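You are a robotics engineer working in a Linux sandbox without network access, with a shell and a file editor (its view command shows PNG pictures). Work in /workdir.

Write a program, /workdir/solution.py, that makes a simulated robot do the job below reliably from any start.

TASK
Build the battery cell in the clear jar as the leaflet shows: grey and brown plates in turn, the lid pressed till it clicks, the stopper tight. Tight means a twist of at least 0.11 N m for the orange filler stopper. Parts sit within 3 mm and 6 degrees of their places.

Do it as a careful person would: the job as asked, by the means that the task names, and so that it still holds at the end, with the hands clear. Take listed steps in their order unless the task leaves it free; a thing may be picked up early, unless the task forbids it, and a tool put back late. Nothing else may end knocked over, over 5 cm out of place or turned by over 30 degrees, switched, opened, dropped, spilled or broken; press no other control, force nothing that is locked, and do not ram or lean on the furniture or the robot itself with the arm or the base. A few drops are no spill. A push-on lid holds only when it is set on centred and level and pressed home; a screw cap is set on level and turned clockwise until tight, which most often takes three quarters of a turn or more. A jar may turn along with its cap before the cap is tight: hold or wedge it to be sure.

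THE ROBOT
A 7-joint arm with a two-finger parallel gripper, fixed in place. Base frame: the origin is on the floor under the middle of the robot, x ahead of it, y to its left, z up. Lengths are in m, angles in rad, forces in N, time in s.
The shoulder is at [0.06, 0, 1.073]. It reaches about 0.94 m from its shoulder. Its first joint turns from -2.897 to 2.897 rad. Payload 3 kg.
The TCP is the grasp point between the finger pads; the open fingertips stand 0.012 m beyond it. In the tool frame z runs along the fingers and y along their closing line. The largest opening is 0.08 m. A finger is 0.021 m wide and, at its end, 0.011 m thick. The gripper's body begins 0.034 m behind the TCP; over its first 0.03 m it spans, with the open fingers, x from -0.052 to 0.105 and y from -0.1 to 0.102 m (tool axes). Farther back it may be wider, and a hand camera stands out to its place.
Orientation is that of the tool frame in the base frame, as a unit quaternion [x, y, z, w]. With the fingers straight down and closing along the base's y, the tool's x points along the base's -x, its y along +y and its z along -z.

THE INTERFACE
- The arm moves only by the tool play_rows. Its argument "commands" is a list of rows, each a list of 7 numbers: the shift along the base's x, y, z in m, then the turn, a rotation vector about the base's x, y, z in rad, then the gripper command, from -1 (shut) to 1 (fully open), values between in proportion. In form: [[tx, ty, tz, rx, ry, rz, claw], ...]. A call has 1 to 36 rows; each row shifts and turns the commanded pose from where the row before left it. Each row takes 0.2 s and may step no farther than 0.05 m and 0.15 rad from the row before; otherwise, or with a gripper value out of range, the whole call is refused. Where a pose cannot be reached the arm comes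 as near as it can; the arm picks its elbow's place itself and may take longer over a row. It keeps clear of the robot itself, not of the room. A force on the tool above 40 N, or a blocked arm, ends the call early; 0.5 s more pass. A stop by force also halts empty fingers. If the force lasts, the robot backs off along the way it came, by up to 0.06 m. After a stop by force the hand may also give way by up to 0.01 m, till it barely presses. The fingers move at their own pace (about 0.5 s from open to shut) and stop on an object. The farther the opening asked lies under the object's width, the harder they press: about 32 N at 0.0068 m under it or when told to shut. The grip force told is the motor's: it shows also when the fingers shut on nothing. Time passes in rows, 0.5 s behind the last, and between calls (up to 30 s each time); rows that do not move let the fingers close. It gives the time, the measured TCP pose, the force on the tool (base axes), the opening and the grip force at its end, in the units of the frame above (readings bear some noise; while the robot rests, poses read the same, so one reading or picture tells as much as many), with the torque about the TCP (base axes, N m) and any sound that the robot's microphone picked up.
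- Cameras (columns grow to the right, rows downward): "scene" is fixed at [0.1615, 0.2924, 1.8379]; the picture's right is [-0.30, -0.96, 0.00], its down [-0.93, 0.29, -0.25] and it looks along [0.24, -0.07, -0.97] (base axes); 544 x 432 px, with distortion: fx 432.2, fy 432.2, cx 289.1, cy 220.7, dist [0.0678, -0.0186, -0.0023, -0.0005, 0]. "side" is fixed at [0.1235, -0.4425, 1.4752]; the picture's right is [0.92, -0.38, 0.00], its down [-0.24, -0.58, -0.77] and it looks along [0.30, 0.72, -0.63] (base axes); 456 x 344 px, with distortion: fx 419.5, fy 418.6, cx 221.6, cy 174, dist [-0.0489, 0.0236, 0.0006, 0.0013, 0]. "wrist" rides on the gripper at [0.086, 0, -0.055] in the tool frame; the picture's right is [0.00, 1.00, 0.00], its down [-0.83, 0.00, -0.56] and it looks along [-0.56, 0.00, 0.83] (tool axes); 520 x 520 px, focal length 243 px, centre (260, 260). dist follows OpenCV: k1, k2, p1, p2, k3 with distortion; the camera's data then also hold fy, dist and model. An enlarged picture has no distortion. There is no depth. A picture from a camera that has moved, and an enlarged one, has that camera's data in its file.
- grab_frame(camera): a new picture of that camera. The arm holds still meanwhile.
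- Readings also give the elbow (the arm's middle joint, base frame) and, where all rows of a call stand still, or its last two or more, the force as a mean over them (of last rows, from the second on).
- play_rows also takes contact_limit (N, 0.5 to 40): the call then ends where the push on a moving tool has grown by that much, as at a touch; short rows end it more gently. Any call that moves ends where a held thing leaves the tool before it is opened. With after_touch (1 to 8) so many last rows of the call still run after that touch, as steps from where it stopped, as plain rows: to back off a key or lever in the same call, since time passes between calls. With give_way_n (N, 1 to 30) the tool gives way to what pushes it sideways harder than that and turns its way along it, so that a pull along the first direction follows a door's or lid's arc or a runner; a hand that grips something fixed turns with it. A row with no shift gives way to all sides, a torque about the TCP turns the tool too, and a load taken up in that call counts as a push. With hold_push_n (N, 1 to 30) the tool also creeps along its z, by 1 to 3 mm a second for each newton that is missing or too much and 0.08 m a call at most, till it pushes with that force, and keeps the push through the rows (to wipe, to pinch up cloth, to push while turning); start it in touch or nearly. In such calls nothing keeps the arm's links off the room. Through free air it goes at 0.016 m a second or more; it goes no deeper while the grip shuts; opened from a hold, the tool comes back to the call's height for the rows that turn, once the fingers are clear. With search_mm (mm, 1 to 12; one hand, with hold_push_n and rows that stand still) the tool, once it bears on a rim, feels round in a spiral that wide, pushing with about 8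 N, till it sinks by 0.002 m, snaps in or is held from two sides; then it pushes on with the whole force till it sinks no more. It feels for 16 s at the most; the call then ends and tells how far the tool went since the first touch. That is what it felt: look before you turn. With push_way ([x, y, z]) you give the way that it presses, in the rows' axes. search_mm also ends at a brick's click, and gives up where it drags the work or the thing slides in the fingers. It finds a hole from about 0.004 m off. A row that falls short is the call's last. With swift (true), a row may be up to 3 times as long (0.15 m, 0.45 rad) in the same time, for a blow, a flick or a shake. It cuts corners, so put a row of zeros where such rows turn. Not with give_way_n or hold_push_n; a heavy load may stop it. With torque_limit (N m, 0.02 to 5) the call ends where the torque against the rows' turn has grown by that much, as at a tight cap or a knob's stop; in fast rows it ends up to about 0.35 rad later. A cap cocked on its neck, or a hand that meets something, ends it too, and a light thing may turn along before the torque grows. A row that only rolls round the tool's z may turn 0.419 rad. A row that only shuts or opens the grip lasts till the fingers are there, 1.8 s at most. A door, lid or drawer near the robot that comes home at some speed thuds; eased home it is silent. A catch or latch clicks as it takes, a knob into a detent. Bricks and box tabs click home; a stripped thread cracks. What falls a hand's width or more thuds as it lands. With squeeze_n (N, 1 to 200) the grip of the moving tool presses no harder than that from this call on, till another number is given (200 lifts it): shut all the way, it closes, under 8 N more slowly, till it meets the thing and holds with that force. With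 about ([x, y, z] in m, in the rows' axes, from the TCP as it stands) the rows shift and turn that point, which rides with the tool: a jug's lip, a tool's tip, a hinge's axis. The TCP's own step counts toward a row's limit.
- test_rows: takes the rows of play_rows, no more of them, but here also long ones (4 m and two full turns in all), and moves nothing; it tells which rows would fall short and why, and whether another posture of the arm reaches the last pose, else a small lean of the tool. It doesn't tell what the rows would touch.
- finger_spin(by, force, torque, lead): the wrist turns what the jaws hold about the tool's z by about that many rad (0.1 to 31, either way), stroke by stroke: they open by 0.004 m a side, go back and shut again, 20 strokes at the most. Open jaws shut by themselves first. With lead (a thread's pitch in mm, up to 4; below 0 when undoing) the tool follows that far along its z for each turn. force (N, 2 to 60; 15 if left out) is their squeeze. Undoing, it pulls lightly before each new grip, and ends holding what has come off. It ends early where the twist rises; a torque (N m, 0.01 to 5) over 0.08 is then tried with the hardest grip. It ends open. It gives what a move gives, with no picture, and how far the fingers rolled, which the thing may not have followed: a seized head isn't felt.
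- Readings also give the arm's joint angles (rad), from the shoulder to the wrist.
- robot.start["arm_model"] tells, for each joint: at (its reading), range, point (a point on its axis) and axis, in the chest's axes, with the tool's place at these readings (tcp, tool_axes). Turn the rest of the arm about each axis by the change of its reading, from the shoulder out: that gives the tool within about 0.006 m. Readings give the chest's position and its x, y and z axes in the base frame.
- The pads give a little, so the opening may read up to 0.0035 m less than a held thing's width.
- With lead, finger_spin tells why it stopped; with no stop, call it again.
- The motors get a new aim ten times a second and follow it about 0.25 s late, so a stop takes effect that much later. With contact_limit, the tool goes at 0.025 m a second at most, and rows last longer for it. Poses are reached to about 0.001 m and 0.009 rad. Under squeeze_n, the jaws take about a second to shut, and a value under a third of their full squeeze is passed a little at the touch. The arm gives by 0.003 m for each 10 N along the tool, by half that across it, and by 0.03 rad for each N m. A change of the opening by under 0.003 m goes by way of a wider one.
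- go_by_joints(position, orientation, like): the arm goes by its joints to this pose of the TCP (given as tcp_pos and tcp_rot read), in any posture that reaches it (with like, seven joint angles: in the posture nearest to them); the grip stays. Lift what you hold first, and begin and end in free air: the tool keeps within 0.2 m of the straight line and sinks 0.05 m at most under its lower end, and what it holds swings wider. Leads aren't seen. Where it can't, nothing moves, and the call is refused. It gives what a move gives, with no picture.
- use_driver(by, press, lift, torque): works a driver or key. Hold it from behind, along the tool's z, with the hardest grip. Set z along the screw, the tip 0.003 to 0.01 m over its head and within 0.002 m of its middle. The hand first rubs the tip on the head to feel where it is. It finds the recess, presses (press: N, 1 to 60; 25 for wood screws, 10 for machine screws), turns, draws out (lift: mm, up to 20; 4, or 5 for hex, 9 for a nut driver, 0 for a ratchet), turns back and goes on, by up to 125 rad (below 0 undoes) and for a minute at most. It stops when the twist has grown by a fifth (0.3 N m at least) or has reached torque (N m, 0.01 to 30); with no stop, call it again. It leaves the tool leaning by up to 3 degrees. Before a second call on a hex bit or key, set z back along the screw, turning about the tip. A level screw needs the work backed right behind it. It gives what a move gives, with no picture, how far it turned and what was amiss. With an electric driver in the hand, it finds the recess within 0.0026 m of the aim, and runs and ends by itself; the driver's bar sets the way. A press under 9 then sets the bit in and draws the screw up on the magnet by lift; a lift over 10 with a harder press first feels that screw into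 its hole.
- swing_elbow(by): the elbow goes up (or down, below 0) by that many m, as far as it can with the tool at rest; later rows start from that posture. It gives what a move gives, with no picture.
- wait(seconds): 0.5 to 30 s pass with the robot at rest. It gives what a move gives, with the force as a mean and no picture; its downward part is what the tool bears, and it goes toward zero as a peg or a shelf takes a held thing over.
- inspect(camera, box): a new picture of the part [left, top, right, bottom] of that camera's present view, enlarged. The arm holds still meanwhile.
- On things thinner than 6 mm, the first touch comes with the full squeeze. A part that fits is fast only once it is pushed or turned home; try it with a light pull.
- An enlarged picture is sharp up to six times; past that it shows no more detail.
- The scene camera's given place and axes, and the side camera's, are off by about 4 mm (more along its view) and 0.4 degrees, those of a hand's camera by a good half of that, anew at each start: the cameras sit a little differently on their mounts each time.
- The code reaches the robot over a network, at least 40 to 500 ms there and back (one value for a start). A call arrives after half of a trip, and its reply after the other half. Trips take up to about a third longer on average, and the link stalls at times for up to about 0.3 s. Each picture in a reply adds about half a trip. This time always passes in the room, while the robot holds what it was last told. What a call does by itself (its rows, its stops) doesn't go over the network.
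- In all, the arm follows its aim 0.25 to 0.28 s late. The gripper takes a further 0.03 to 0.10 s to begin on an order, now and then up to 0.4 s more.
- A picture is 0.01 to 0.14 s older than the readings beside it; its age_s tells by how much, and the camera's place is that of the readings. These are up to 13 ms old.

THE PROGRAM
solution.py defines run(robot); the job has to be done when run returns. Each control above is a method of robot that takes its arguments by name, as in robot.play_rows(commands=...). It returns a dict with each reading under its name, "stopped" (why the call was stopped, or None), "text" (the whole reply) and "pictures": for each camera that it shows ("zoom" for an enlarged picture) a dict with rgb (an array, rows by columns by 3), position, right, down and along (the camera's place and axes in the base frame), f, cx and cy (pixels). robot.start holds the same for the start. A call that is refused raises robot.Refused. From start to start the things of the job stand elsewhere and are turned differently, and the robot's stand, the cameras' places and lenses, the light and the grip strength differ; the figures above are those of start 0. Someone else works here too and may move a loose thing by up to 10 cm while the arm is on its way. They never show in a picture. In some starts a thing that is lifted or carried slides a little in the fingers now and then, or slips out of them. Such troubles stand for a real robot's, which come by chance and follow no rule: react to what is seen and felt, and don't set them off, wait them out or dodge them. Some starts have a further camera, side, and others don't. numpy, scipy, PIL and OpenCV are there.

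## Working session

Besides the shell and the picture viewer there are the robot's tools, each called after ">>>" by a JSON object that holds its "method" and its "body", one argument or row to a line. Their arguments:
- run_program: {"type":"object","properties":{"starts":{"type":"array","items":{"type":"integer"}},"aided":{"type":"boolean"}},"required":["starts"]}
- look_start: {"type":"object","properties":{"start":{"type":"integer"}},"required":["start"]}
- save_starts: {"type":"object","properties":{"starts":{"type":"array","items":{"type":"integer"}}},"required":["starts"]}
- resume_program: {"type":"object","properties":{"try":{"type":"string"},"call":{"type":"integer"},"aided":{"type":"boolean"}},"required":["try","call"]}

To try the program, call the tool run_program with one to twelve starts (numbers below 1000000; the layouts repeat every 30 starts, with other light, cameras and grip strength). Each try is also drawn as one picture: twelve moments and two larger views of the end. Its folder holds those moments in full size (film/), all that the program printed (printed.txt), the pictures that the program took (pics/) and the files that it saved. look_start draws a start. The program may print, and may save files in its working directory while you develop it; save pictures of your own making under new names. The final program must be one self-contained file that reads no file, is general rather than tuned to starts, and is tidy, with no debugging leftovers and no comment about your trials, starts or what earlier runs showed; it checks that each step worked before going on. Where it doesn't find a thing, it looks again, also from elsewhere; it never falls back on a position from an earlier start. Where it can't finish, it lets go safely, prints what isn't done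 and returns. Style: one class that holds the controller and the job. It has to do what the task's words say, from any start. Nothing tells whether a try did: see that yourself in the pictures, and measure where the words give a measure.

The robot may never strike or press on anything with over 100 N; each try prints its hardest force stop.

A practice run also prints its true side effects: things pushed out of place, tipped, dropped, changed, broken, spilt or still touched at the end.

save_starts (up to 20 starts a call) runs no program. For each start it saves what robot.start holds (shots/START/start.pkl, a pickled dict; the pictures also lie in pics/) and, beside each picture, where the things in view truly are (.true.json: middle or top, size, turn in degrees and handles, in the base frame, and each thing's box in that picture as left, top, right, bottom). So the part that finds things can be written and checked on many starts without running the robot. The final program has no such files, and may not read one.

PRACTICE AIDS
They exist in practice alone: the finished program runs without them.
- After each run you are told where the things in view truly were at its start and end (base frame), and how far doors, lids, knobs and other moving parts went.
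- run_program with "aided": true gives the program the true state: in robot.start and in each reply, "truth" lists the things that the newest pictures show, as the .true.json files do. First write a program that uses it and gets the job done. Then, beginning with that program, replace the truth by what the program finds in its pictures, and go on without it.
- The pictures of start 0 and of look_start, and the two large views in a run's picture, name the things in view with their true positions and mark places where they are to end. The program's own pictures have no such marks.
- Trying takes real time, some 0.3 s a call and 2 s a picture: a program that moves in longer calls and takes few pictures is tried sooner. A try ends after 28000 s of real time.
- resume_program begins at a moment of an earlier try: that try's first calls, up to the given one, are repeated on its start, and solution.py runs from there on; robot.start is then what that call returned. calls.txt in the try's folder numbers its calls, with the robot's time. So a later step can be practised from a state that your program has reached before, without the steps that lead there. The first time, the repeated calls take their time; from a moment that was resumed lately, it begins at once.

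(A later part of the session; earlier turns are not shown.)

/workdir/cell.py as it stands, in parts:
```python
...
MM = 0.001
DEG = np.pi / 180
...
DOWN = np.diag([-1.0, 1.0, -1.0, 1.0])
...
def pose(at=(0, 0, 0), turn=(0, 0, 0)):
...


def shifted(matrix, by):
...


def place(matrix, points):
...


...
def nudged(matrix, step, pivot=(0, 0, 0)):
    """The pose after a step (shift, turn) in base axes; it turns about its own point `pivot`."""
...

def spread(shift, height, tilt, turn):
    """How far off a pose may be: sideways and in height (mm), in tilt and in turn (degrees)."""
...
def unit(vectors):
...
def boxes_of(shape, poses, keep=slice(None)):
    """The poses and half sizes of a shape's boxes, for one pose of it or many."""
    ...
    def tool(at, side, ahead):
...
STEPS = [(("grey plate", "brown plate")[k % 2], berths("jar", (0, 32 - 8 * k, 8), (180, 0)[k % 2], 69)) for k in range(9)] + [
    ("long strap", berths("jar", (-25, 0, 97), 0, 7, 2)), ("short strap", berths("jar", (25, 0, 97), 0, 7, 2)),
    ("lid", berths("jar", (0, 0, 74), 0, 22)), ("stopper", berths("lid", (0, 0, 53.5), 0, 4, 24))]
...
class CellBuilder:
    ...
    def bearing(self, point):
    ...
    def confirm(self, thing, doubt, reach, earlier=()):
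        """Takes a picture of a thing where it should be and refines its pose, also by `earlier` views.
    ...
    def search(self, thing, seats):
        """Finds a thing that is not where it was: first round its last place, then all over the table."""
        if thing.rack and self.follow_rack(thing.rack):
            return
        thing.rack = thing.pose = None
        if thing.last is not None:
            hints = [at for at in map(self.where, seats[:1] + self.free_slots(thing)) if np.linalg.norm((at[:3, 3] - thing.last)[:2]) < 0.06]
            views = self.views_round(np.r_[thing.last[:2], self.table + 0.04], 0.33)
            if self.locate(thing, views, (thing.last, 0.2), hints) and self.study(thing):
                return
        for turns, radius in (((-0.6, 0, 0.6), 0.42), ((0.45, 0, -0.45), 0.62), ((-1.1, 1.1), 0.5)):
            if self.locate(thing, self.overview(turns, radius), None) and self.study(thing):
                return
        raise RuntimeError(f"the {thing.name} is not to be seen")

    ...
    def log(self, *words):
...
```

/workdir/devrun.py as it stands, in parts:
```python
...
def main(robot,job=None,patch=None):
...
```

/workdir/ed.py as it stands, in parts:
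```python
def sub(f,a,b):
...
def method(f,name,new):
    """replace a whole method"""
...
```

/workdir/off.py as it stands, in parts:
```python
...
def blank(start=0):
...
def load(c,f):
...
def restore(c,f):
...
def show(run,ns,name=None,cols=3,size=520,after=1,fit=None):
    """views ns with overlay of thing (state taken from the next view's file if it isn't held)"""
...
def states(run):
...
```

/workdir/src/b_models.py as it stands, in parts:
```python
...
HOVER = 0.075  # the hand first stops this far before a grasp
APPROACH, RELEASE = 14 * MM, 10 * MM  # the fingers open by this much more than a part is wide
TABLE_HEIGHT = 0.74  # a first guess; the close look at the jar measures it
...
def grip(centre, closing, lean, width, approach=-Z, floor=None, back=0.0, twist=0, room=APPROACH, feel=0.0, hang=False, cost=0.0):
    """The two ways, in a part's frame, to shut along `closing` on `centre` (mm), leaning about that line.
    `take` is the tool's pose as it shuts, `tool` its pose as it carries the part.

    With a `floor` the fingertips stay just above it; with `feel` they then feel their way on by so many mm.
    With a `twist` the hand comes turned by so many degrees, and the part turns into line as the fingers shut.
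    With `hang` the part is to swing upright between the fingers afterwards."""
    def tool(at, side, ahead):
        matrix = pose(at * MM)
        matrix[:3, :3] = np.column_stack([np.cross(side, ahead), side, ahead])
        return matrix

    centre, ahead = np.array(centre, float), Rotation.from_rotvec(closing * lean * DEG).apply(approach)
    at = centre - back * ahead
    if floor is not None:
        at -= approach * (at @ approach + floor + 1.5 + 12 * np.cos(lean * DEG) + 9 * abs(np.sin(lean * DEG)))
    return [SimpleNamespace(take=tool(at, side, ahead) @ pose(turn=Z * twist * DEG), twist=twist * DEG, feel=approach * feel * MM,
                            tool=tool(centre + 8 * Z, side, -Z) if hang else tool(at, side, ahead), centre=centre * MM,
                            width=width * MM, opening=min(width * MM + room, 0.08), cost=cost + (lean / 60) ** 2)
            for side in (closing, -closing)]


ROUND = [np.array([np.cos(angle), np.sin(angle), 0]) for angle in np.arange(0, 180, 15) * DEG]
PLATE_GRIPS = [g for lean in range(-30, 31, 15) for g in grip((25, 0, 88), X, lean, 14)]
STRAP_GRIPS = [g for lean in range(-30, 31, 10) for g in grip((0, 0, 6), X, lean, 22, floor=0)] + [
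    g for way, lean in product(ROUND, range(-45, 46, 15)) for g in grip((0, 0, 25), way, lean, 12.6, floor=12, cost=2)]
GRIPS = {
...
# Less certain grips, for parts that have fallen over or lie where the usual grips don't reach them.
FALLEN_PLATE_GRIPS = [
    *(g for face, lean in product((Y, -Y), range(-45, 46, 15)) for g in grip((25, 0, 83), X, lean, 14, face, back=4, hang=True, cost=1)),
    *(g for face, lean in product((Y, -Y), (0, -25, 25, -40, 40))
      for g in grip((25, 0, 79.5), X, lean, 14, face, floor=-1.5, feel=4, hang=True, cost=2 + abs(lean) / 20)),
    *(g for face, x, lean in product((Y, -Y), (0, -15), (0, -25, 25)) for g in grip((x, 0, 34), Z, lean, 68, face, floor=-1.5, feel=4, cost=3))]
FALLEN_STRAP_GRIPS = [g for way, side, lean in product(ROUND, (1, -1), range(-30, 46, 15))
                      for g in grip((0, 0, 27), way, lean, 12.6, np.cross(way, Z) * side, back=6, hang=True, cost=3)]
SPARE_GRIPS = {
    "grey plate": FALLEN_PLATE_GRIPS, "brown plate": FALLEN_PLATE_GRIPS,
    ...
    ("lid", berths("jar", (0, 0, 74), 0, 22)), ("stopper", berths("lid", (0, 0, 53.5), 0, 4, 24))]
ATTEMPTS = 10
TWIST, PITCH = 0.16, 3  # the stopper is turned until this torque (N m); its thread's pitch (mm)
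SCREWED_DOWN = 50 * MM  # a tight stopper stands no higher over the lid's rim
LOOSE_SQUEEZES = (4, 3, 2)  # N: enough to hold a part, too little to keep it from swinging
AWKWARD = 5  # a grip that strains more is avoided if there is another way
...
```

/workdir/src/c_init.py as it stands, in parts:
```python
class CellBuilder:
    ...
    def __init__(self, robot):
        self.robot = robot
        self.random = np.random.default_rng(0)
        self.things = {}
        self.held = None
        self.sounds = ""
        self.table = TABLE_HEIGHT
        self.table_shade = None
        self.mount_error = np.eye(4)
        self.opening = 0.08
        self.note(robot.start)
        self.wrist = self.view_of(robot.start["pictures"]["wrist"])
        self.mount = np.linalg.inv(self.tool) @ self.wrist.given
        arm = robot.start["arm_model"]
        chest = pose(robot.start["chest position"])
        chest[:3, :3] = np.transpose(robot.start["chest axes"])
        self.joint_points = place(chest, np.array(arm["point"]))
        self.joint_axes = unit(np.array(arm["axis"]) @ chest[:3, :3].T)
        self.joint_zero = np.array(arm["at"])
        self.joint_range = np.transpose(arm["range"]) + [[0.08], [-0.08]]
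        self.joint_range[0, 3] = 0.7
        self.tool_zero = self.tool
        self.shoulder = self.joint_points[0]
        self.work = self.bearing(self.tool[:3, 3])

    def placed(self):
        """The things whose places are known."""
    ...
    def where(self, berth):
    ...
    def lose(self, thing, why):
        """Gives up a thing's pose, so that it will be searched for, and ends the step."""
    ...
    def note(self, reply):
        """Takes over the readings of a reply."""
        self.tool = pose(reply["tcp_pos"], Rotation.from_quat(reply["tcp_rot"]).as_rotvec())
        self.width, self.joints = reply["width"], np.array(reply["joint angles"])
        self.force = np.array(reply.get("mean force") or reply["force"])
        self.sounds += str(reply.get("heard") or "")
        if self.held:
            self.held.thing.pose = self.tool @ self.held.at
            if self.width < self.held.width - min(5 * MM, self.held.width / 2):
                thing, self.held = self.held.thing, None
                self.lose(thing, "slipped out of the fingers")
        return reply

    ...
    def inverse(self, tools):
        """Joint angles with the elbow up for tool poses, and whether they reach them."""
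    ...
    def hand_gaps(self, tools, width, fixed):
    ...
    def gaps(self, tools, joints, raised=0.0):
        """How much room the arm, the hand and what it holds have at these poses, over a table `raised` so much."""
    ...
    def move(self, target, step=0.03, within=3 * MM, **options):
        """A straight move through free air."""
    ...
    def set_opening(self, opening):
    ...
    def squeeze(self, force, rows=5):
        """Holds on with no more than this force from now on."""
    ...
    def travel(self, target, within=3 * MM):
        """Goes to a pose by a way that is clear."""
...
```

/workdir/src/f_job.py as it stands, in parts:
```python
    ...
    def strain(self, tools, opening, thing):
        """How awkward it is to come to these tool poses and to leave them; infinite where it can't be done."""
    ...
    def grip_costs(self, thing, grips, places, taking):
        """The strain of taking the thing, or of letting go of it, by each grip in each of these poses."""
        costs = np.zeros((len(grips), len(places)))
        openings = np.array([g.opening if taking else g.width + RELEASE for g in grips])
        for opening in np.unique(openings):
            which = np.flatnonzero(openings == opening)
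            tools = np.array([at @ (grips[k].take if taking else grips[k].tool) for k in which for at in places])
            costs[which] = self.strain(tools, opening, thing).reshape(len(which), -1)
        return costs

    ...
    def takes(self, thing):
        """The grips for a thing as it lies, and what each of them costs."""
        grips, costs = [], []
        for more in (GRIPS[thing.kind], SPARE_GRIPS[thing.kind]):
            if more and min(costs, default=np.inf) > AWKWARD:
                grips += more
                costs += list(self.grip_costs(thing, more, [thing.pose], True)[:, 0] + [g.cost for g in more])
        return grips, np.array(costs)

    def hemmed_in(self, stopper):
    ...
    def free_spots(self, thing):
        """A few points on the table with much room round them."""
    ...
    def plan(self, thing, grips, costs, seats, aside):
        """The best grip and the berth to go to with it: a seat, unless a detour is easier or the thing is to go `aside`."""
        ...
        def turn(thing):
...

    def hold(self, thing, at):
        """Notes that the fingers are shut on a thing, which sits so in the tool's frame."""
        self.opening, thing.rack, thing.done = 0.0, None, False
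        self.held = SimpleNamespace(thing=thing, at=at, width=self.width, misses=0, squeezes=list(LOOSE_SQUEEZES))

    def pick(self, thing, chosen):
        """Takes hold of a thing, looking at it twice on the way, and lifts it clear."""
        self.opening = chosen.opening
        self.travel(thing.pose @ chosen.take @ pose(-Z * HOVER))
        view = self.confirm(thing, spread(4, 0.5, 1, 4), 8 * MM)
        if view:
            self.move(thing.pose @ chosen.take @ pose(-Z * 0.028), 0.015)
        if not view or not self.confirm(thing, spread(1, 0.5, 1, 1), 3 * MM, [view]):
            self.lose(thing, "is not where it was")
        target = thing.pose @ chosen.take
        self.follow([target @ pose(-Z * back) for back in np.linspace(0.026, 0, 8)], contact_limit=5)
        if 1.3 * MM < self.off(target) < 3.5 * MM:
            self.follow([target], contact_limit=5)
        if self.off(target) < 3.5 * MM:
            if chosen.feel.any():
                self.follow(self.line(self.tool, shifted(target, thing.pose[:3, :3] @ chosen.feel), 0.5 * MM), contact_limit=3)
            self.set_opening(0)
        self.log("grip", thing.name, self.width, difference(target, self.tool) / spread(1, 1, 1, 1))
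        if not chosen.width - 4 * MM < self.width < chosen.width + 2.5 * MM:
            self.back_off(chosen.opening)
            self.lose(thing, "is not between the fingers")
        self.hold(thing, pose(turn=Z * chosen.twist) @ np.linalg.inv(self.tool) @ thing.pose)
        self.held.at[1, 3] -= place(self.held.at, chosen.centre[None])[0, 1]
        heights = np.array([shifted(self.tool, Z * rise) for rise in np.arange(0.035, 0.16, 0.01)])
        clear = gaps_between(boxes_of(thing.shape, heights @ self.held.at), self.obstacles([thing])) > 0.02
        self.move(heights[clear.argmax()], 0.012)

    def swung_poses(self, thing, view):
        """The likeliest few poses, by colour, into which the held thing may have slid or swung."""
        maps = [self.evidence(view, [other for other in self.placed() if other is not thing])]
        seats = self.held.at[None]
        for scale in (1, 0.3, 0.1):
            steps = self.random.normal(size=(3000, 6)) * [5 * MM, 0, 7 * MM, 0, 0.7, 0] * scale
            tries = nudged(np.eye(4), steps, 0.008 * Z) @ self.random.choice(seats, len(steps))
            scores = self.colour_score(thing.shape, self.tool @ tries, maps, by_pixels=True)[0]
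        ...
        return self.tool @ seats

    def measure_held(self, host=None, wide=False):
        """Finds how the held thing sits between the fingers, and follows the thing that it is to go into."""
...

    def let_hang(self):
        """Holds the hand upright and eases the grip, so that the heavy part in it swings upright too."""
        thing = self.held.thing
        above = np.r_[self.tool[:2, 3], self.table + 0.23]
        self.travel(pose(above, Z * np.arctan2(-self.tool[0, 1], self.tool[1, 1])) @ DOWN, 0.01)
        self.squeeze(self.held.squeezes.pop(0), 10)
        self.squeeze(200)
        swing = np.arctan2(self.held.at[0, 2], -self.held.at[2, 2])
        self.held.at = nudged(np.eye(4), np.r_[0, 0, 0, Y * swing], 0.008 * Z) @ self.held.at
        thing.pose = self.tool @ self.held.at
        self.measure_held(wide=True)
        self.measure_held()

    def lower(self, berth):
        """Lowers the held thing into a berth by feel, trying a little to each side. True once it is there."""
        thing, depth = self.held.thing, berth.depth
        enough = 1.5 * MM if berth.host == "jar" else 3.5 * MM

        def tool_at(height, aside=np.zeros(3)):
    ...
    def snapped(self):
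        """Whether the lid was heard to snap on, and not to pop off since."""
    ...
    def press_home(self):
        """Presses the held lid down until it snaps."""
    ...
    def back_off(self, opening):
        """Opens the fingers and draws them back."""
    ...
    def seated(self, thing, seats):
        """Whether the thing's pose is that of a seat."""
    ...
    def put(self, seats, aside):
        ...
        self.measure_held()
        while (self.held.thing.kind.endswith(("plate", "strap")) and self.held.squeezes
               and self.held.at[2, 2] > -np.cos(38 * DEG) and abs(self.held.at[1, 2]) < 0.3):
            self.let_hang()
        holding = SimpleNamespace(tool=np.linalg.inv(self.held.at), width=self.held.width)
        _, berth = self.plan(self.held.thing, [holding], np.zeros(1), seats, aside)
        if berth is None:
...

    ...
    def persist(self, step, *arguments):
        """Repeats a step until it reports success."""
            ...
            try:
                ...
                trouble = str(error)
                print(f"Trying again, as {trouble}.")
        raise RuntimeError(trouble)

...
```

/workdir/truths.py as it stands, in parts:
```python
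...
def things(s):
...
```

```bash
cd /workdir; grep -v "cand\|find\|confirm" runs/018_start42/log.txt | sed -n '/^\[84|549/,$p' | cut -c1-90 | head -24; echo; grep -v "cand\|confirm" runs/018_start30/log.txt | sed -n '/^\[32|220/,$p' | cut -c1-125 | head -34
```

```text
[84|549] STOPPED stopped in row 1: the held thing left the tool; the commanded pose is now
Trying again, as the hand met something (stopped in row 1: the held thing left the tool; t
[90|594] plan short strap 2.49 (0.022, array([ 0.,  0., -1.]), 'jar')
[92|620] grip short strap 0.023 [-0.8 -0.2  0.4 -0.1  0.2  0.2]
Trying again, as the short strap slipped out of the fingers.
[92|623] STOPPED stopped in row 1: the held thing left the tool; the commanded pose is now
Trying again, as the hand met something (stopped in row 1: the held thing left the tool; t
[98|664] plan short strap 2.49 (0.022, array([ 0.,  0., -1.]), 'jar')
[100|693] grip short strap 0.0232 [-0.7  0.4 -0.7  0.1  0.4 -0.1]
[101|694] held short strap [0.54, 0.49] 0.74 [-0.1  0.1 -0.4  0.1  0.1  0.2]
[101|694] plan short strap 8.49 (0.0232, array([ 0.,  0., -1.]), 'base')
[102|710] held short strap [0.48, 0.44] 0.61 [-0.1 -0.1  0.   0.1  0.1 -0. ]
[102|714] lower short strap 6 -0.5 [-0.8 -0.7 -1.7] 
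[103|717] plan short strap 2.49 (0.022, array([ 0.,  0., -1.]), 'jar')
[105|727] grip short strap 0.0228 [ 0.8 -0.4  0.2  0.1  0.2 -0.4]
[106|728] held short strap [0.51, 0.47] 0.73 [-0.2  0.  -0.2  0.1 -0.1  0.1]
[106|728] plan short strap 8.49 (0.0228, array([ 0.,  0., -1.]), 'base')
[107|747] held short strap [0.49, 0.45] 0.68 [-0.1 -0.   0.1  0.1  0.1  0. ]
[107|750] lower short strap 6 -0.4 [ 0.5 -0.7 -2.7] 
[108|753] plan short strap 2.49 (0.022, array([ 0.,  0., -1.]), 'jar')
[110|763] grip short strap 0.0227 [-0.   0.4  0.1  0.2 -0.1  0. ]
[111|764] held short strap [0.51, 0.46] 0.71 [-0.3  0.   0.1  0.1 -0.1  0.1]
[111|764] plan short strap 8.49 (0.0227, array([ 0., -0., -1.]), 'base')
[111|781] STOPPED stopped in row 12: the held thing left the tool; the commanded pose is n

[32|220] STOPPED stopped in row 14: the held thing left the tool; the commanded pose is now the measured one
[32|220] HEARD thud
Trying again, as the brown plate 2 slipped out of the fingers.
[35|231] find brown plate 2 True [65.7] [514.2  38.6 754.6]
[35|231] find brown plate 2 False [54.5] [514.6  36.7 742. ]
[35|231] find brown plate 2 False [57.] [514.9  36.6 742. ]
[38|264] find brown plate 2 True [67.3 67.3 67.3 51. ] [514.1  39.9 755.5]
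[38|264] find brown plate 2 False [] 0
[38|264] find brown plate 2 False [] 0
[38|264] plan brown plate 2 7.39 (0.014, array([-0., -0., -1.]), 'jar')
[40|289] grip brown plate 2 0.0 [ 0.1  1.7  2.5 -0.2  0.  -0. ]
Trying again, as the brown plate 2 is not between the fingers.
[43|306] find brown plate 2 True [71.  71.  71.  70.8 33.2] [515.1  39.2 753.8]
[43|306] find brown plate 2 False [48.7 47.6] [515.9  36.5 741.1]
[43|306] find brown plate 2 False [50.3] [516.3  36.4 741.3]
[46|331] find brown plate 2 True [70.7 70.7 70.7 70.6 70.6] [515.   40.  755.3]
[46|331] find brown plate 2 False [] 0
[46|331] find brown plate 2 False [] 0
[46|331] plan brown plate 2 7.42 (0.014, array([-0., -0., -1.]), 'jar')
[48|351] STOPPED stopped in row 1: the force on the tool passed its limit at 40 N (the readings are from after the stop); the
[48|351] grip brown plate 2 0.0203 [ 0.2 -0.9 -1.3  0.1 -0.2 -0. ]
Trying again, as the brown plate 2 is not between the fingers.
[51|369] find brown plate 2 True [71.1 70.9 70.8 70.8] [515.5  39.6 753.6]
[51|369] find brown plate 2 False [48.6 48. ] [516.4  37.1 741.2]
[51|369] find brown plate 2 False [49.2] [516.6  37.  741.3]
[54|401] find brown plate 2 True [69.4 69.4 69.4 69.4] [515.3  40.6 755.3]
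[54|401] find brown plate 2 False [] 0
[54|401] find brown plate 2 False [] 0
[54|401] plan brown plate 2 7.39 (0.014, array([-0., -0., -1.]), 'jar')
[56|427] grip brown plate 2 0.0137 [ 0.1 -0.5 -1.6 -0.1  0.1  0. ]
[57|429] held brown plate 2 [0.95, 0.91] 0.99 [-1.6 -0.2 -0.1  0.  -0.3  0.1]
[58|437] held brown plate 2 [0.11, 0.07, 0.9, 0.9, 0.9, 0.9] 0.97 [-82.9   0.1 -76.9  -1.2 -89.2   1.1]
[59|437] held brown plate 2 [0.96, 0.91] 0.99 [-0.2 -0.  -0.1 -0.  -0.1  0.1]
[59|443] STOPPED stopped in row 4: the held thing left the tool; the commanded pose is now the measured one
```

```bash
cd /workdir; grep -v "cand" runs/018_start30/log.txt | sed -n '/^\[59|443/,$p' | cut -c1-105 | head -12; cat > /tmp/t.py <<'E'
from off import *
show('018_start30',[40,48,57,59,63,64],'brown plate 2',size=400)
for n in (40,48,56,59):
    d=pickle.load(open(f'runs/018_start30/v{n+(n==59)*0}.pkl','rb')); P=d['state']['things']['brown plate 2'][1]
    print(n,'x,z axes',P[:3,0],P[:3,2],'lug',place(P,np.array([[25,0,80]])*MM)[0]*1e3,'tool in plate',(np.linalg.inv(P)@d['tool'])[:3,3]*1e3,(np.linalg.inv(P)@d['tool'])[:3,2])
E
python3 - < /tmp/t.py
```

```text
[59|443] STOPPED stopped in row 4: the held thing left the tool; the commanded pose is now the measured o
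Trying again, as the brown plate 2 slipped out of the fingers.
[62|459] find brown plate 2 True [60.9 60.9 60.8] [502.6 -90.9 812.1]
[62|459] find brown plate 2 False [] 0
[62|459] find brown plate 2 False [] 0
[65|488] find brown plate 2 True [64.2 64.2] [502.7 -90.3 812.6]
[65|488] find brown plate 2 False [] 0
[65|488] find brown plate 2 False [] 0
[65|488] plan brown plate 3 1.88 (0.014, array([ 0.,  0., -1.]), 'jar')
[66|501] confirm brown plate 3 0.96 0.99 [-0.6 -0.5 -0.5 -0.9 -3.6 -0. ]
[67|504] confirm brown plate 3 0.91 0.95 [-0.4  0.1  0.1  0.1  0.3  0.1]
[67|509] grip brown plate 3 0.0133 [-0.7 -0.   0.8 -0.1  0.1  0. ]
40 x,z axes [-0.97  0.25 -0.  ] [-0.23 -0.92  0.32] lug [482.58  16.68 765.23] tool in plate [ 24.68 -39.94  80.13] [ 0.  1. -0.]
48 x,z axes [-0.97  0.25 -0.  ] [-0.23 -0.92  0.32] lug [483.26  16.53 765.16] tool in plate [ 26.95 -39.78  77.33] [-0.  1. -0.]
56 x,z axes [-0.97  0.25 -0.  ] [-0.24 -0.92  0.32] lug [483.24  17.29 765.01] tool in plate [ 25.9  -41.56  78.64] [ 0.  1. -0.]
59 x,z axes [-0.97  0.25  0.02] [-0.25 -0.97  0.01] lug [484.64  21.19 958.42] tool in plate [ 25.36 -10.48  81.23] [-0.02  1.   -0.01]
```

View /tmp/a.png

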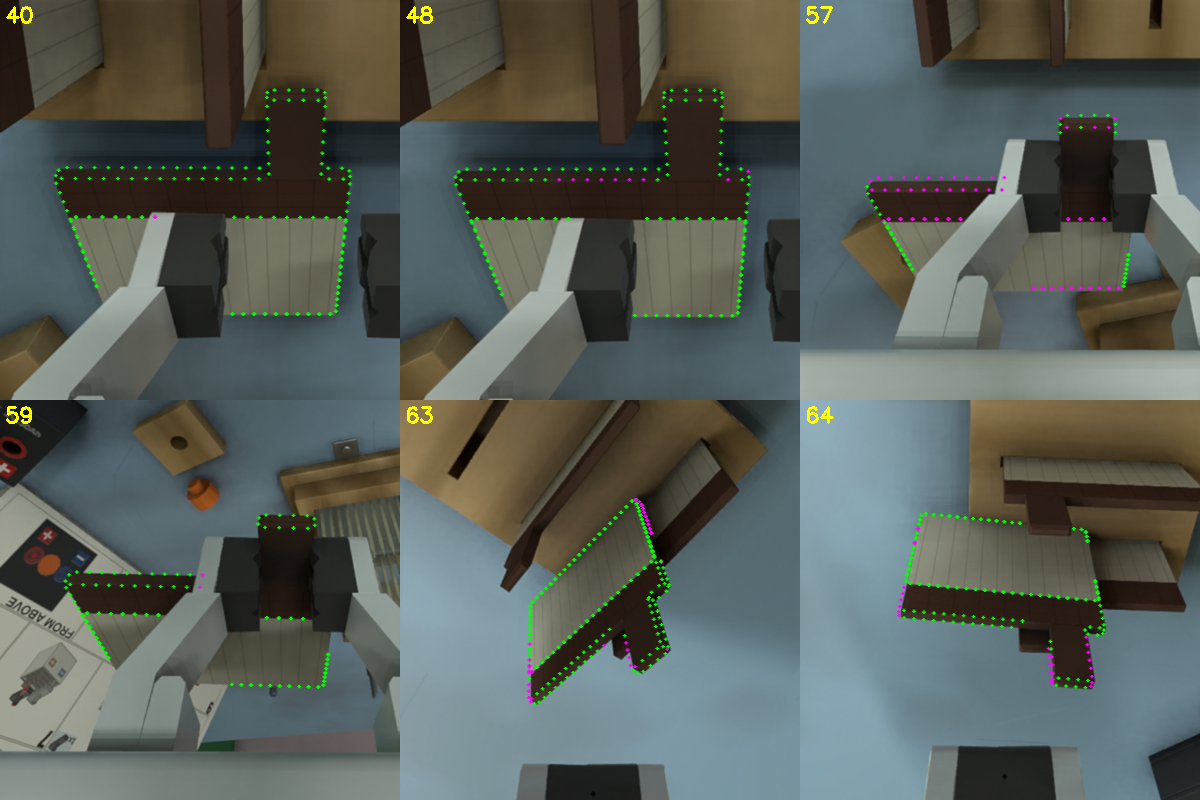

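```bash
cd /workdir; grep "plan\|grip\|held" runs/018_start48/log.txt | grep "grey plate 1\|grey plate 5" | tail -5 | cut -c1-120; cat > /tmp/t.py <<'E'
from off import *
run='018_start48'; c=blank(48); n=max(n for n,s in states(run)); v=restore(c,f'runs/{run}/v{n}.pkl'); nm=v.raw['state']['held']; p=c.things[nm]
c.hold(p,np.linalg.inv(c.tool)@p.pose); c.joints=c.inverse(c.tool[None])[0][0]; print(c.joints, c.tool[:3,2], c.tool[:3,3])
tgt=shifted(c.where(STEPS[8][1][0]),Z*.094)@np.linalg.inv(c.held.at)
ends=np.array([c.tool,tgt]); J,ok=c.inverse(ends); print(J,ok,c.gaps(ends,J))
inw=unit((c.shoulder-c.tool[:3,3])*[1,1,0])
for rise in (0.03,.06,.1,.15):
    T=np.array([shifted(c.tool,Z*rise+inw*q) for q in (0,.02,.05,.1,.15)]); J,ok=c.inverse(T); print(rise,ok*1,c.gaps(T,J)*1e3)
E
python3 - < /tmp/t.py
```

```text
[77|403] held grey plate 1 [0.97, 0.92] 0.93 [ 0.  -0.  -0.  -0.   0.  -0.1]
[78|403] held grey plate 1 [0.97, 0.92] 0.92 [-0.   0.   0.   0.  -0.   0.1]
[79|403] held grey plate 1 [0.96, 0.91] 0.92 [ 0.  -0.   0.   0.  -0.  -0.1]
[80|403] held grey plate 1 [0.94, 0.89] 0.91 [-0. -0.  0.  0. -0. -0.]
[81|403] held grey plate 1 [0.96, 0.92] 0.93 [ 0. -0. -0. -0. -0. -0.]
[ 1.67  1.12 -0.31  1.07 -0.55  0.36  1.14] [ 0.42  0.58 -0.7 ] [0.15 0.87 0.88]
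[[ 1.67  1.12 -0.31  1.07 -0.55  0.36  1.14]
 [ 1.44  0.27 -0.12  2.18 -1.72  0.37  2.  ]] [ True False] [0.02 0.  ]
0.03 [1 1 1 1 1] [50. 50. 50. 50. 50.]
0.06 [1 1 1 1 1] [50. 50. 50. 50. 50.]
0.1 [1 1 1 1 1] [50. 50. 50. 50. 50.]
0.15 [1 1 1 1 1] [50. 50. 50. 50. 50.]
```

```bash
cd /workdir; grep "plan" runs/018_start48/log.txt | sed -n '17,19p;$p' | cut -c1-120; cat >> /tmp/t.py <<'E'
print('--')
c.log=lambda *w: print(*w)
c.table_views=[load(c,f'runs/{run}/v{k}.pkl') for k in (3,4,5,12,13,14)]; restore(c,f'runs/{run}/v{n}.pkl'); p=c.things[nm]; c.hold(p,np.linalg.inv(c.tool)@p.pose); c.work=c.bearing(c.things['jar'].pose[:3,3])
_,b=c.plan(p,[SimpleNamespace(tool=np.linalg.inv(c.held.at),width=.0133)],np.zeros(1),STEPS[8][1],False)
for h in (0,.025,.05,.075,.094):
    T=shifted(c.where(b),Z*h)@np.linalg.inv(c.held.at); J,ok=c.inverse(T[None]); print(h,J,ok)
E
python3 - < /tmp/t.py | sed -n '/--/,$p'
```

```text
[54|357] plan brown plate 4 1.75 (0.014, array([ 0.,  0., -1.]), 'jar')
[57|371] plan brown plate 4 1.8 (0.0138, array([-0.,  0., -1.]), 'jar')
[59|389] plan grey plate 1 7.26 (0.014, array([-0., -0., -1.]), 'jar')
[59|389] plan grey plate 1 7.26 (0.014, array([-0., -0., -1.]), 'jar')
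--
plan grey plate 1 13.1 (0.0133, array([ 0.  , -0.74, -0.67]), 'grey rack')
0 [[ 2.11  1.01 -0.71  1.62 -0.71  0.08  1.61]] [ True]
0.025 [[ 2.07  0.93 -0.66  1.63 -0.81  0.12  1.64]] [ True]
0.05 [[ 2.02  0.85 -0.59  1.64 -0.9   0.18  1.65]] [ True]
0.075 [[ 1.97  0.77 -0.52  1.65 -0.96  0.23  1.64]] [ True]
0.094 [[ 1.93  0.72 -0.46  1.66 -0.98  0.27  1.62]] [ True]
```

```bash
cd /workdir; cat > /tmp/e.py <<'E'
from ed import *
sub('b','for lean in range(-30, 31, 15) for g in grip((25, 0, 88)','for lean in range(-90, 91, 15) for g in grip((25, 0, 88)')
sub('b','''X, lean, 22, floor=0)] + [
    g for way, lean in product(ROUND, range(-45, 46, 15)) for g in grip((0, 0, 25), way, lean, 12.6, floor=12, cost=2)]''','''X, lean, 22, floor=0, cost=2)] + [
    g for way, lean in product(ROUND, range(-45, 46, 15)) for g in grip((0, 0, 25), way, lean, 12.6, floor=13)]''')
f='/workdir/src/b_models.py'; s=open(f).read()
a=s.index('FALLEN_PLATE_GRIPS = ['); b=s.index('FALLEN_STRAP_GRIPS =')
s=s[:a]+'''FALLEN_PLATE_GRIPS = [
    *(g for side, (lean, cost) in product((1, -1), ((0, 9), (25, 7), (40, 6), (-25, 9), (-40, 9)))
      for g in grip((25, 0, 79.5), X, side * lean, 14, -side * Y, floor=-1.5, feel=4, hang=True, cost=cost)),
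    *(g for face, x, lean in product((Y, -Y), (0, -15), (0, -25, 25))
      for g in grip((x, 0, 34), Z, lean, 68, face, floor=-1.5, feel=4, cost=6)),
    *(g for (x, z), lean in product(((25, 88), (0, 62), (-31, 62), (31, 58)), range(-75, 76, 15))
      for g in grip((x, 0, z), Y, lean, 4, room=10 * MM, cost=4))]
'''+s[b:]
open(f,'w').write(s)
sub('b','''APPROACH, RELEASE = 14 * MM, 10 * MM''','''APPROACH, RELEASE = 14 * MM, 7 * MM''')
sub('b','''opening=min(width * MM + room, 0.08), cost=cost + (lean / 60) ** 2)''','''opening=min(width * MM + room, 0.08), release=min((width + 3) * MM + RELEASE, 0.08),
                            hang=hang, cost=cost + (lean / 60) ** 2)''')
sub('b','LOOSE_SQUEEZES = (4, 3, 2)','LOOSE_SQUEEZES = (10, 7, 5, 4)')
sub('b','ATTEMPTS = 10','ATTEMPTS, COLLISIONS = 16, 4  # the job is given up after so many tries at one step, or collisions in all')
sub('f','g.width + RELEASE for g in grips','g.release for g in grips')
sub('f','''        holding = SimpleNamespace(tool=np.linalg.inv(self.held.at), width=self.held.width)''','''        holding = SimpleNamespace(tool=np.linalg.inv(self.held.at), width=self.held.width, release=self.held.width + RELEASE)''')
sub('f','''        return grips, np.array(costs)
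''','''        return grips, costs + self.random.uniform(0, 1.5 * min(thing.losses, 4), len(costs))
''')
sub('f','''"""The grips for a thing as it lies, and what each of them costs."""''','''"""The grips for a thing as it lies, and what each of them costs. After mishaps, chance varies the choice."""''')
sub('f','''    def hold(self, thing, at):''','''    def hold(self, thing, at, hang=False):''')
sub('f','squeezes=list(LOOSE_SQUEEZES))','squeezes=list(LOOSE_SQUEEZES) * hang)')
sub('f','@ np.linalg.inv(self.tool) @ thing.pose)\n','@ np.linalg.inv(self.tool) @ thing.pose, chosen.hang)\n')
sub('f','''if not chosen.width - 4 * MM < self.width''','''if not max(chosen.width - 4 * MM, MM) < self.width''')
sub('f','pose(-Z * 0.028), 0.015)','pose(-Z * 0.028), 0.005, contact_limit=8)')
method('f','let_hang','''
    def let_hang(self):
        """Lifts the held part off a free spot with the hand upright and the grip eased, so that it swings upright too."""
        thing = self.held.thing
        tools = np.array([pose(spot, Z * yaw) @ DOWN for spot in self.free_spots(thing) for yaw in np.arange(0, 360, 30) * DEG])
        if len(tools) == 0:
            raise RuntimeError("there is no free spot on the table")
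        tools[:, 2, 3] += max(place(self.held.at, thing.shape.corners)[:, 2].max(), 0.012) + 0.006
        self.travel(tools[self.strain(tools, self.held.width, thing).argmin()])
        self.squeeze(self.held.squeezes.pop(0))
        self.move(shifted(self.tool, Z * (self.table + 0.115 - self.tool[2, 3])), 0.005)
        self.squeeze(200)
        swing = np.arctan2(self.held.at[0, 2], -self.held.at[2, 2])
        thing.pose = self.tool @ nudged(np.eye(4), np.r_[0, 0, 0, Y * swing], 0.008 * Z) @ self.held.at
        self.held.at = np.linalg.inv(self.tool) @ thing.pose
        self.measure_held(wide=True)
        self.measure_held()
''')
sub('f','''        while (self.held.thing.kind.endswith(("plate", "strap")) and self.held.squeezes
               and self.held.at[2, 2] > -np.cos(38 * DEG) and abs(self.held.at[1, 2]) < 0.3):
''','''        while self.held.squeezes and self.held.at[2, 2] > -np.cos(33 * DEG):
''')
sub('f','''        for scale in (1, 0.3, 0.1):
            steps = self.random.normal(size=(3000, 6)) * [5 * MM, 0, 7 * MM, 0, 0.7, 0] * scale''','''        for scale in (1, 0.3, 0.1):
            steps = self.random.normal(size=(3000, 6)) * [5 * MM, 0, 7 * MM, 0, 0.9, 0] * scale''')
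sub('e','''        if thing.rack and self.follow_rack''','''        self.set_opening(max(self.opening, 0.03))
        if thing.rack and self.follow_rack''')
sub('c','''            if self.width < self.held.width - min(5 * MM, self.held.width / 2):''','''            if self.width < self.held.width - min(5 * MM, self.held.width / 2) or "left the tool" in str(reply["stopped"]):''')
sub('c','''        if self.held:
            self.held.thing.pose''','''        self.collisions += "passed its limit" in str(reply.get("stopped"))
        if self.held:
            self.held.thing.pose''')
sub('c','''        self.sounds = ""
''','''        self.sounds = ""
        self.collisions = 0
''')
sub('f','''                print(f"Trying again, as {trouble}.")
''','''                if self.collisions >= COLLISIONS:
                    break
                print(f"Trying again, as {trouble}.")
''')
method('f','tighten','''
    def grip_on_neck(self):
        """Brings the open fingers round the stopper, in line with the filler neck and with room for the wrist to turn."""
        stopper, lid = self.things["stopper"], self.things["lid"]
        grips = [g for way in ROUND for g in grip((0, 0, 22), way, 0, 28.6)]
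        axis = lid.pose @ pose(Z * (stopper.pose - lid.pose)[2, 3])
        tools = axis @ np.array([g.tool for g in grips])
        best = np.argmin(self.grip_costs(stopper, grips, [axis], True)[:, 0] + 5 * (self.inverse(tools)[0][:, 6] - SPIN_START) ** 2)
        self.opening = grips[best].opening
        self.travel(tools[best] @ pose(-Z * 0.03), 0.6 * MM)
        self.move(tools[best], 0.005, 0.6 * MM, contact_limit=6)

    def spin(self, by, **options):
        """Turns the stopper, lets go of it and measures it anew. Returns whether the twist rose, and the turn made."""
        stopper = self.things["stopper"]
        reply = self.note(self.robot.finger_spin(by=by, lead=PITCH * np.sign(by), **options))
        self.log("spin", reply["stopped"], reply["fingers rolled"], self.joints)
        self.back_off(28.6 * MM + APPROACH)
        if not self.confirm(stopper, spread(1, 4, 1, 1), 7 * MM) or not self.seated(stopper, STEPS[-1][1]):
            stopper.done = False
            self.lose(stopper, "is not on the filler neck")
        return "twist" in str(reply["stopped"])

    def tighten(self):
        """Screws the stopper in, after pressing the lid home again if it has come loose. A stopper that binds
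        too early is turned back. True once it has gone down its thread and the twist has risen."""
        stopper, lid = self.things["stopper"], self.things["lid"]
        if not stopper.done:
            self.persist(self.advance, *STEPS[-1], False)
        self.grip_on_neck()
        if not self.snapped():
            self.set_opening(0)
            self.press_home()
            self.back_off(28.6 * MM + APPROACH)
            self.confirm(stopper, spread(1, 3, 1, 1), 5 * MM)
            return False
        risen = self.spin(20, torque=TWIST)
        height = (stopper.pose - lid.pose)[2, 3]
        self.log("height", height)
        if risen and height > SCREWED_DOWN and self.snapped():
            self.grip_on_neck()
            self.spin(-2 * np.pi)
            return False
        return risen and self.snapped()
''')
method('f','unscrew','')
sub('f','Returns whether the twist rose, and the turn made.','Returns whether the twist rose.')
sub('b','''SCREWED_DOWN =''','''SPIN_START = -1.7  # the last joint's angle from which it has room for a stroke either way
SCREWED_DOWN =''')
sub('b','room for a stroke either way','room for whole strokes')
E
python3 /tmp/e.py; cat > /tmp/t.py <<'E'
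from off import *
run='018_start30'; c=blank(30); n=max(n for n,s in states(run)); 
tv=[load(c,f'runs/{run}/v{k}.pkl') for k in (3,4,5,12,13,14)]
restore(c,f'runs/{run}/v{n}.pkl'); c.table_views=tv; c.work=c.bearing(c.things['jar'].pose[:3,3]); c.log=lambda *w: print(*w)
p=c.things['brown plate 2']; print(p.pose[:3])
g,k=c.takes(p); print([(i,round(k[i],1),g[i].width) for i in np.flatnonzero(np.isfinite(k))])
c.plan(p,g,k,STEPS[5][1],False)
for i in range(26,46,2):
    T=(p.pose@g[i].take)[None]; print(i,{t.name[-9:]:round(c.hand_gaps(T,g[i].opening,boxes_of(t.shape,t.pose))[0]*1e3,1) for t in c.placed() if t is not p and c.hand_gaps(T,g[i].opening,boxes_of(t.shape,t.pose))[0]<.003},end=' ')
E
python3 - < /tmp/t.py
```

```text
[[ 0.31 -0.95  0.11  0.5 ]
 [ 0.95  0.31 -0.04 -0.09]
 [ 0.    0.11  0.99  0.77]]
[(np.int64(70), np.float64(21.8), 0.004), (np.int64(71), np.float64(21.1), 0.004), (np.int64(72), np.float64(15.0), 0.004), (np.int64(73), np.float64(14.4), 0.004), (np.int64(74), np.float64(10.6), 0.004), (np.int64(75), np.float64(10.2), 0.004), (np.int64(76), np.float64(7.8), 0.004), (np.int64(77), np.float64(7.6), 0.004), (np.int64(78), np.float64(6.2), 0.004), (np.int64(79), np.float64(6.4), 0.004), (np.int64(80), np.float64(5.6), 0.004), (np.int64(81), np.float64(6.2), 0.004), (np.int64(82), np.float64(6.0), 0.004), (np.int64(84), np.float64(7.3), 0.004), (np.int64(86), np.float64(9.9), 0.004), (np.int64(88), np.float64(14.3), 0.004), (np.int64(93), np.float64(22.2), 0.004), (np.int64(115), np.float64(19.8), 0.004), (np.int64(116), np.float64(13.7), 0.004), (np.int64(117), np.float64(13.1), 0.004), (np.int64(118), np.float64(9.2), 0.004), (np.int64(119), np.float64(8.7), 0.004), (np.int64(120), np.float64(6.5), 0.004), (np.int64(121), np.float64(6.2), 0.004), (np.int64(122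), np.float64(4.9), 0.004), (np.int64(123), np.float64(4.9), 0.004), (np.int64(124), np.float64(4.3), 0.004), (np.int64(125), np.float64(4.7), 0.004), (np.int64(126), np.float64(4.7), 0.004), (np.int64(137), np.float64(22.0), 0.004), (np.int64(138), np.float64(15.7), 0.004), (np.int64(139), np.float64(15.1), 0.004), (np.int64(140), np.float64(11.3), 0.004), (np.int64(141), np.float64(10.8), 0.004), (np.int64(142), np.float64(8.6), 0.004), (np.int64(143), np.float64(8.4), 0.004), (np.int64(144), np.float64(7.1), 0.004), (np.int64(145), np.float64(7.2), 0.004), (np.int64(146), np.float64(6.5), 0.004), (np.int64(147), np.float64(7.0), 0.004), (np.int64(148), np.float64(6.8), 0.004), (np.int64(150), np.float64(8.0), 0.004), (np.int64(152), np.float64(10.7), 0.004), (np.int64(154), np.float64(15.1), 0.004)]
plan brown plate 2 12.63 (0.004, array([ 0.,  0., -1.]), 'brown rack')
26 {'rown rack': np.float64(-26.8), 'n plate 4': np.float64(-1.7)} 28 {'n plate 4': np.float64(1.6)} 30 {'n plate 4': np.float64(0.9)} 32 {'rown rack': np.float64(-23.8), 'n plate 4': np.float64(0.3)} 34 {'rown rack': np.float64(-49.5), 'n plate 4': np.float64(-0.8)} 36 {'n plate 4': np.float64(-3.1)} 38 {'n plate 4': np.float64(0.6)} 40 {'n plate 4': np.float64(-0.1)} 42 {'n plate 4': np.float64(-0.5)} 44 {'rown rack': np.float64(-9.4), 'n plate 4': np.float64(-0.6)} 
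```

```bash
cd /workdir; cat > solution.py <<'E'
import sys; sys.path.insert(0,'/workdir')
import devrun
def run(robot): devrun.main(robot)  # batch 020
E
cp cell.py /tmp/cell_020.py
```

```text
(no output)
```

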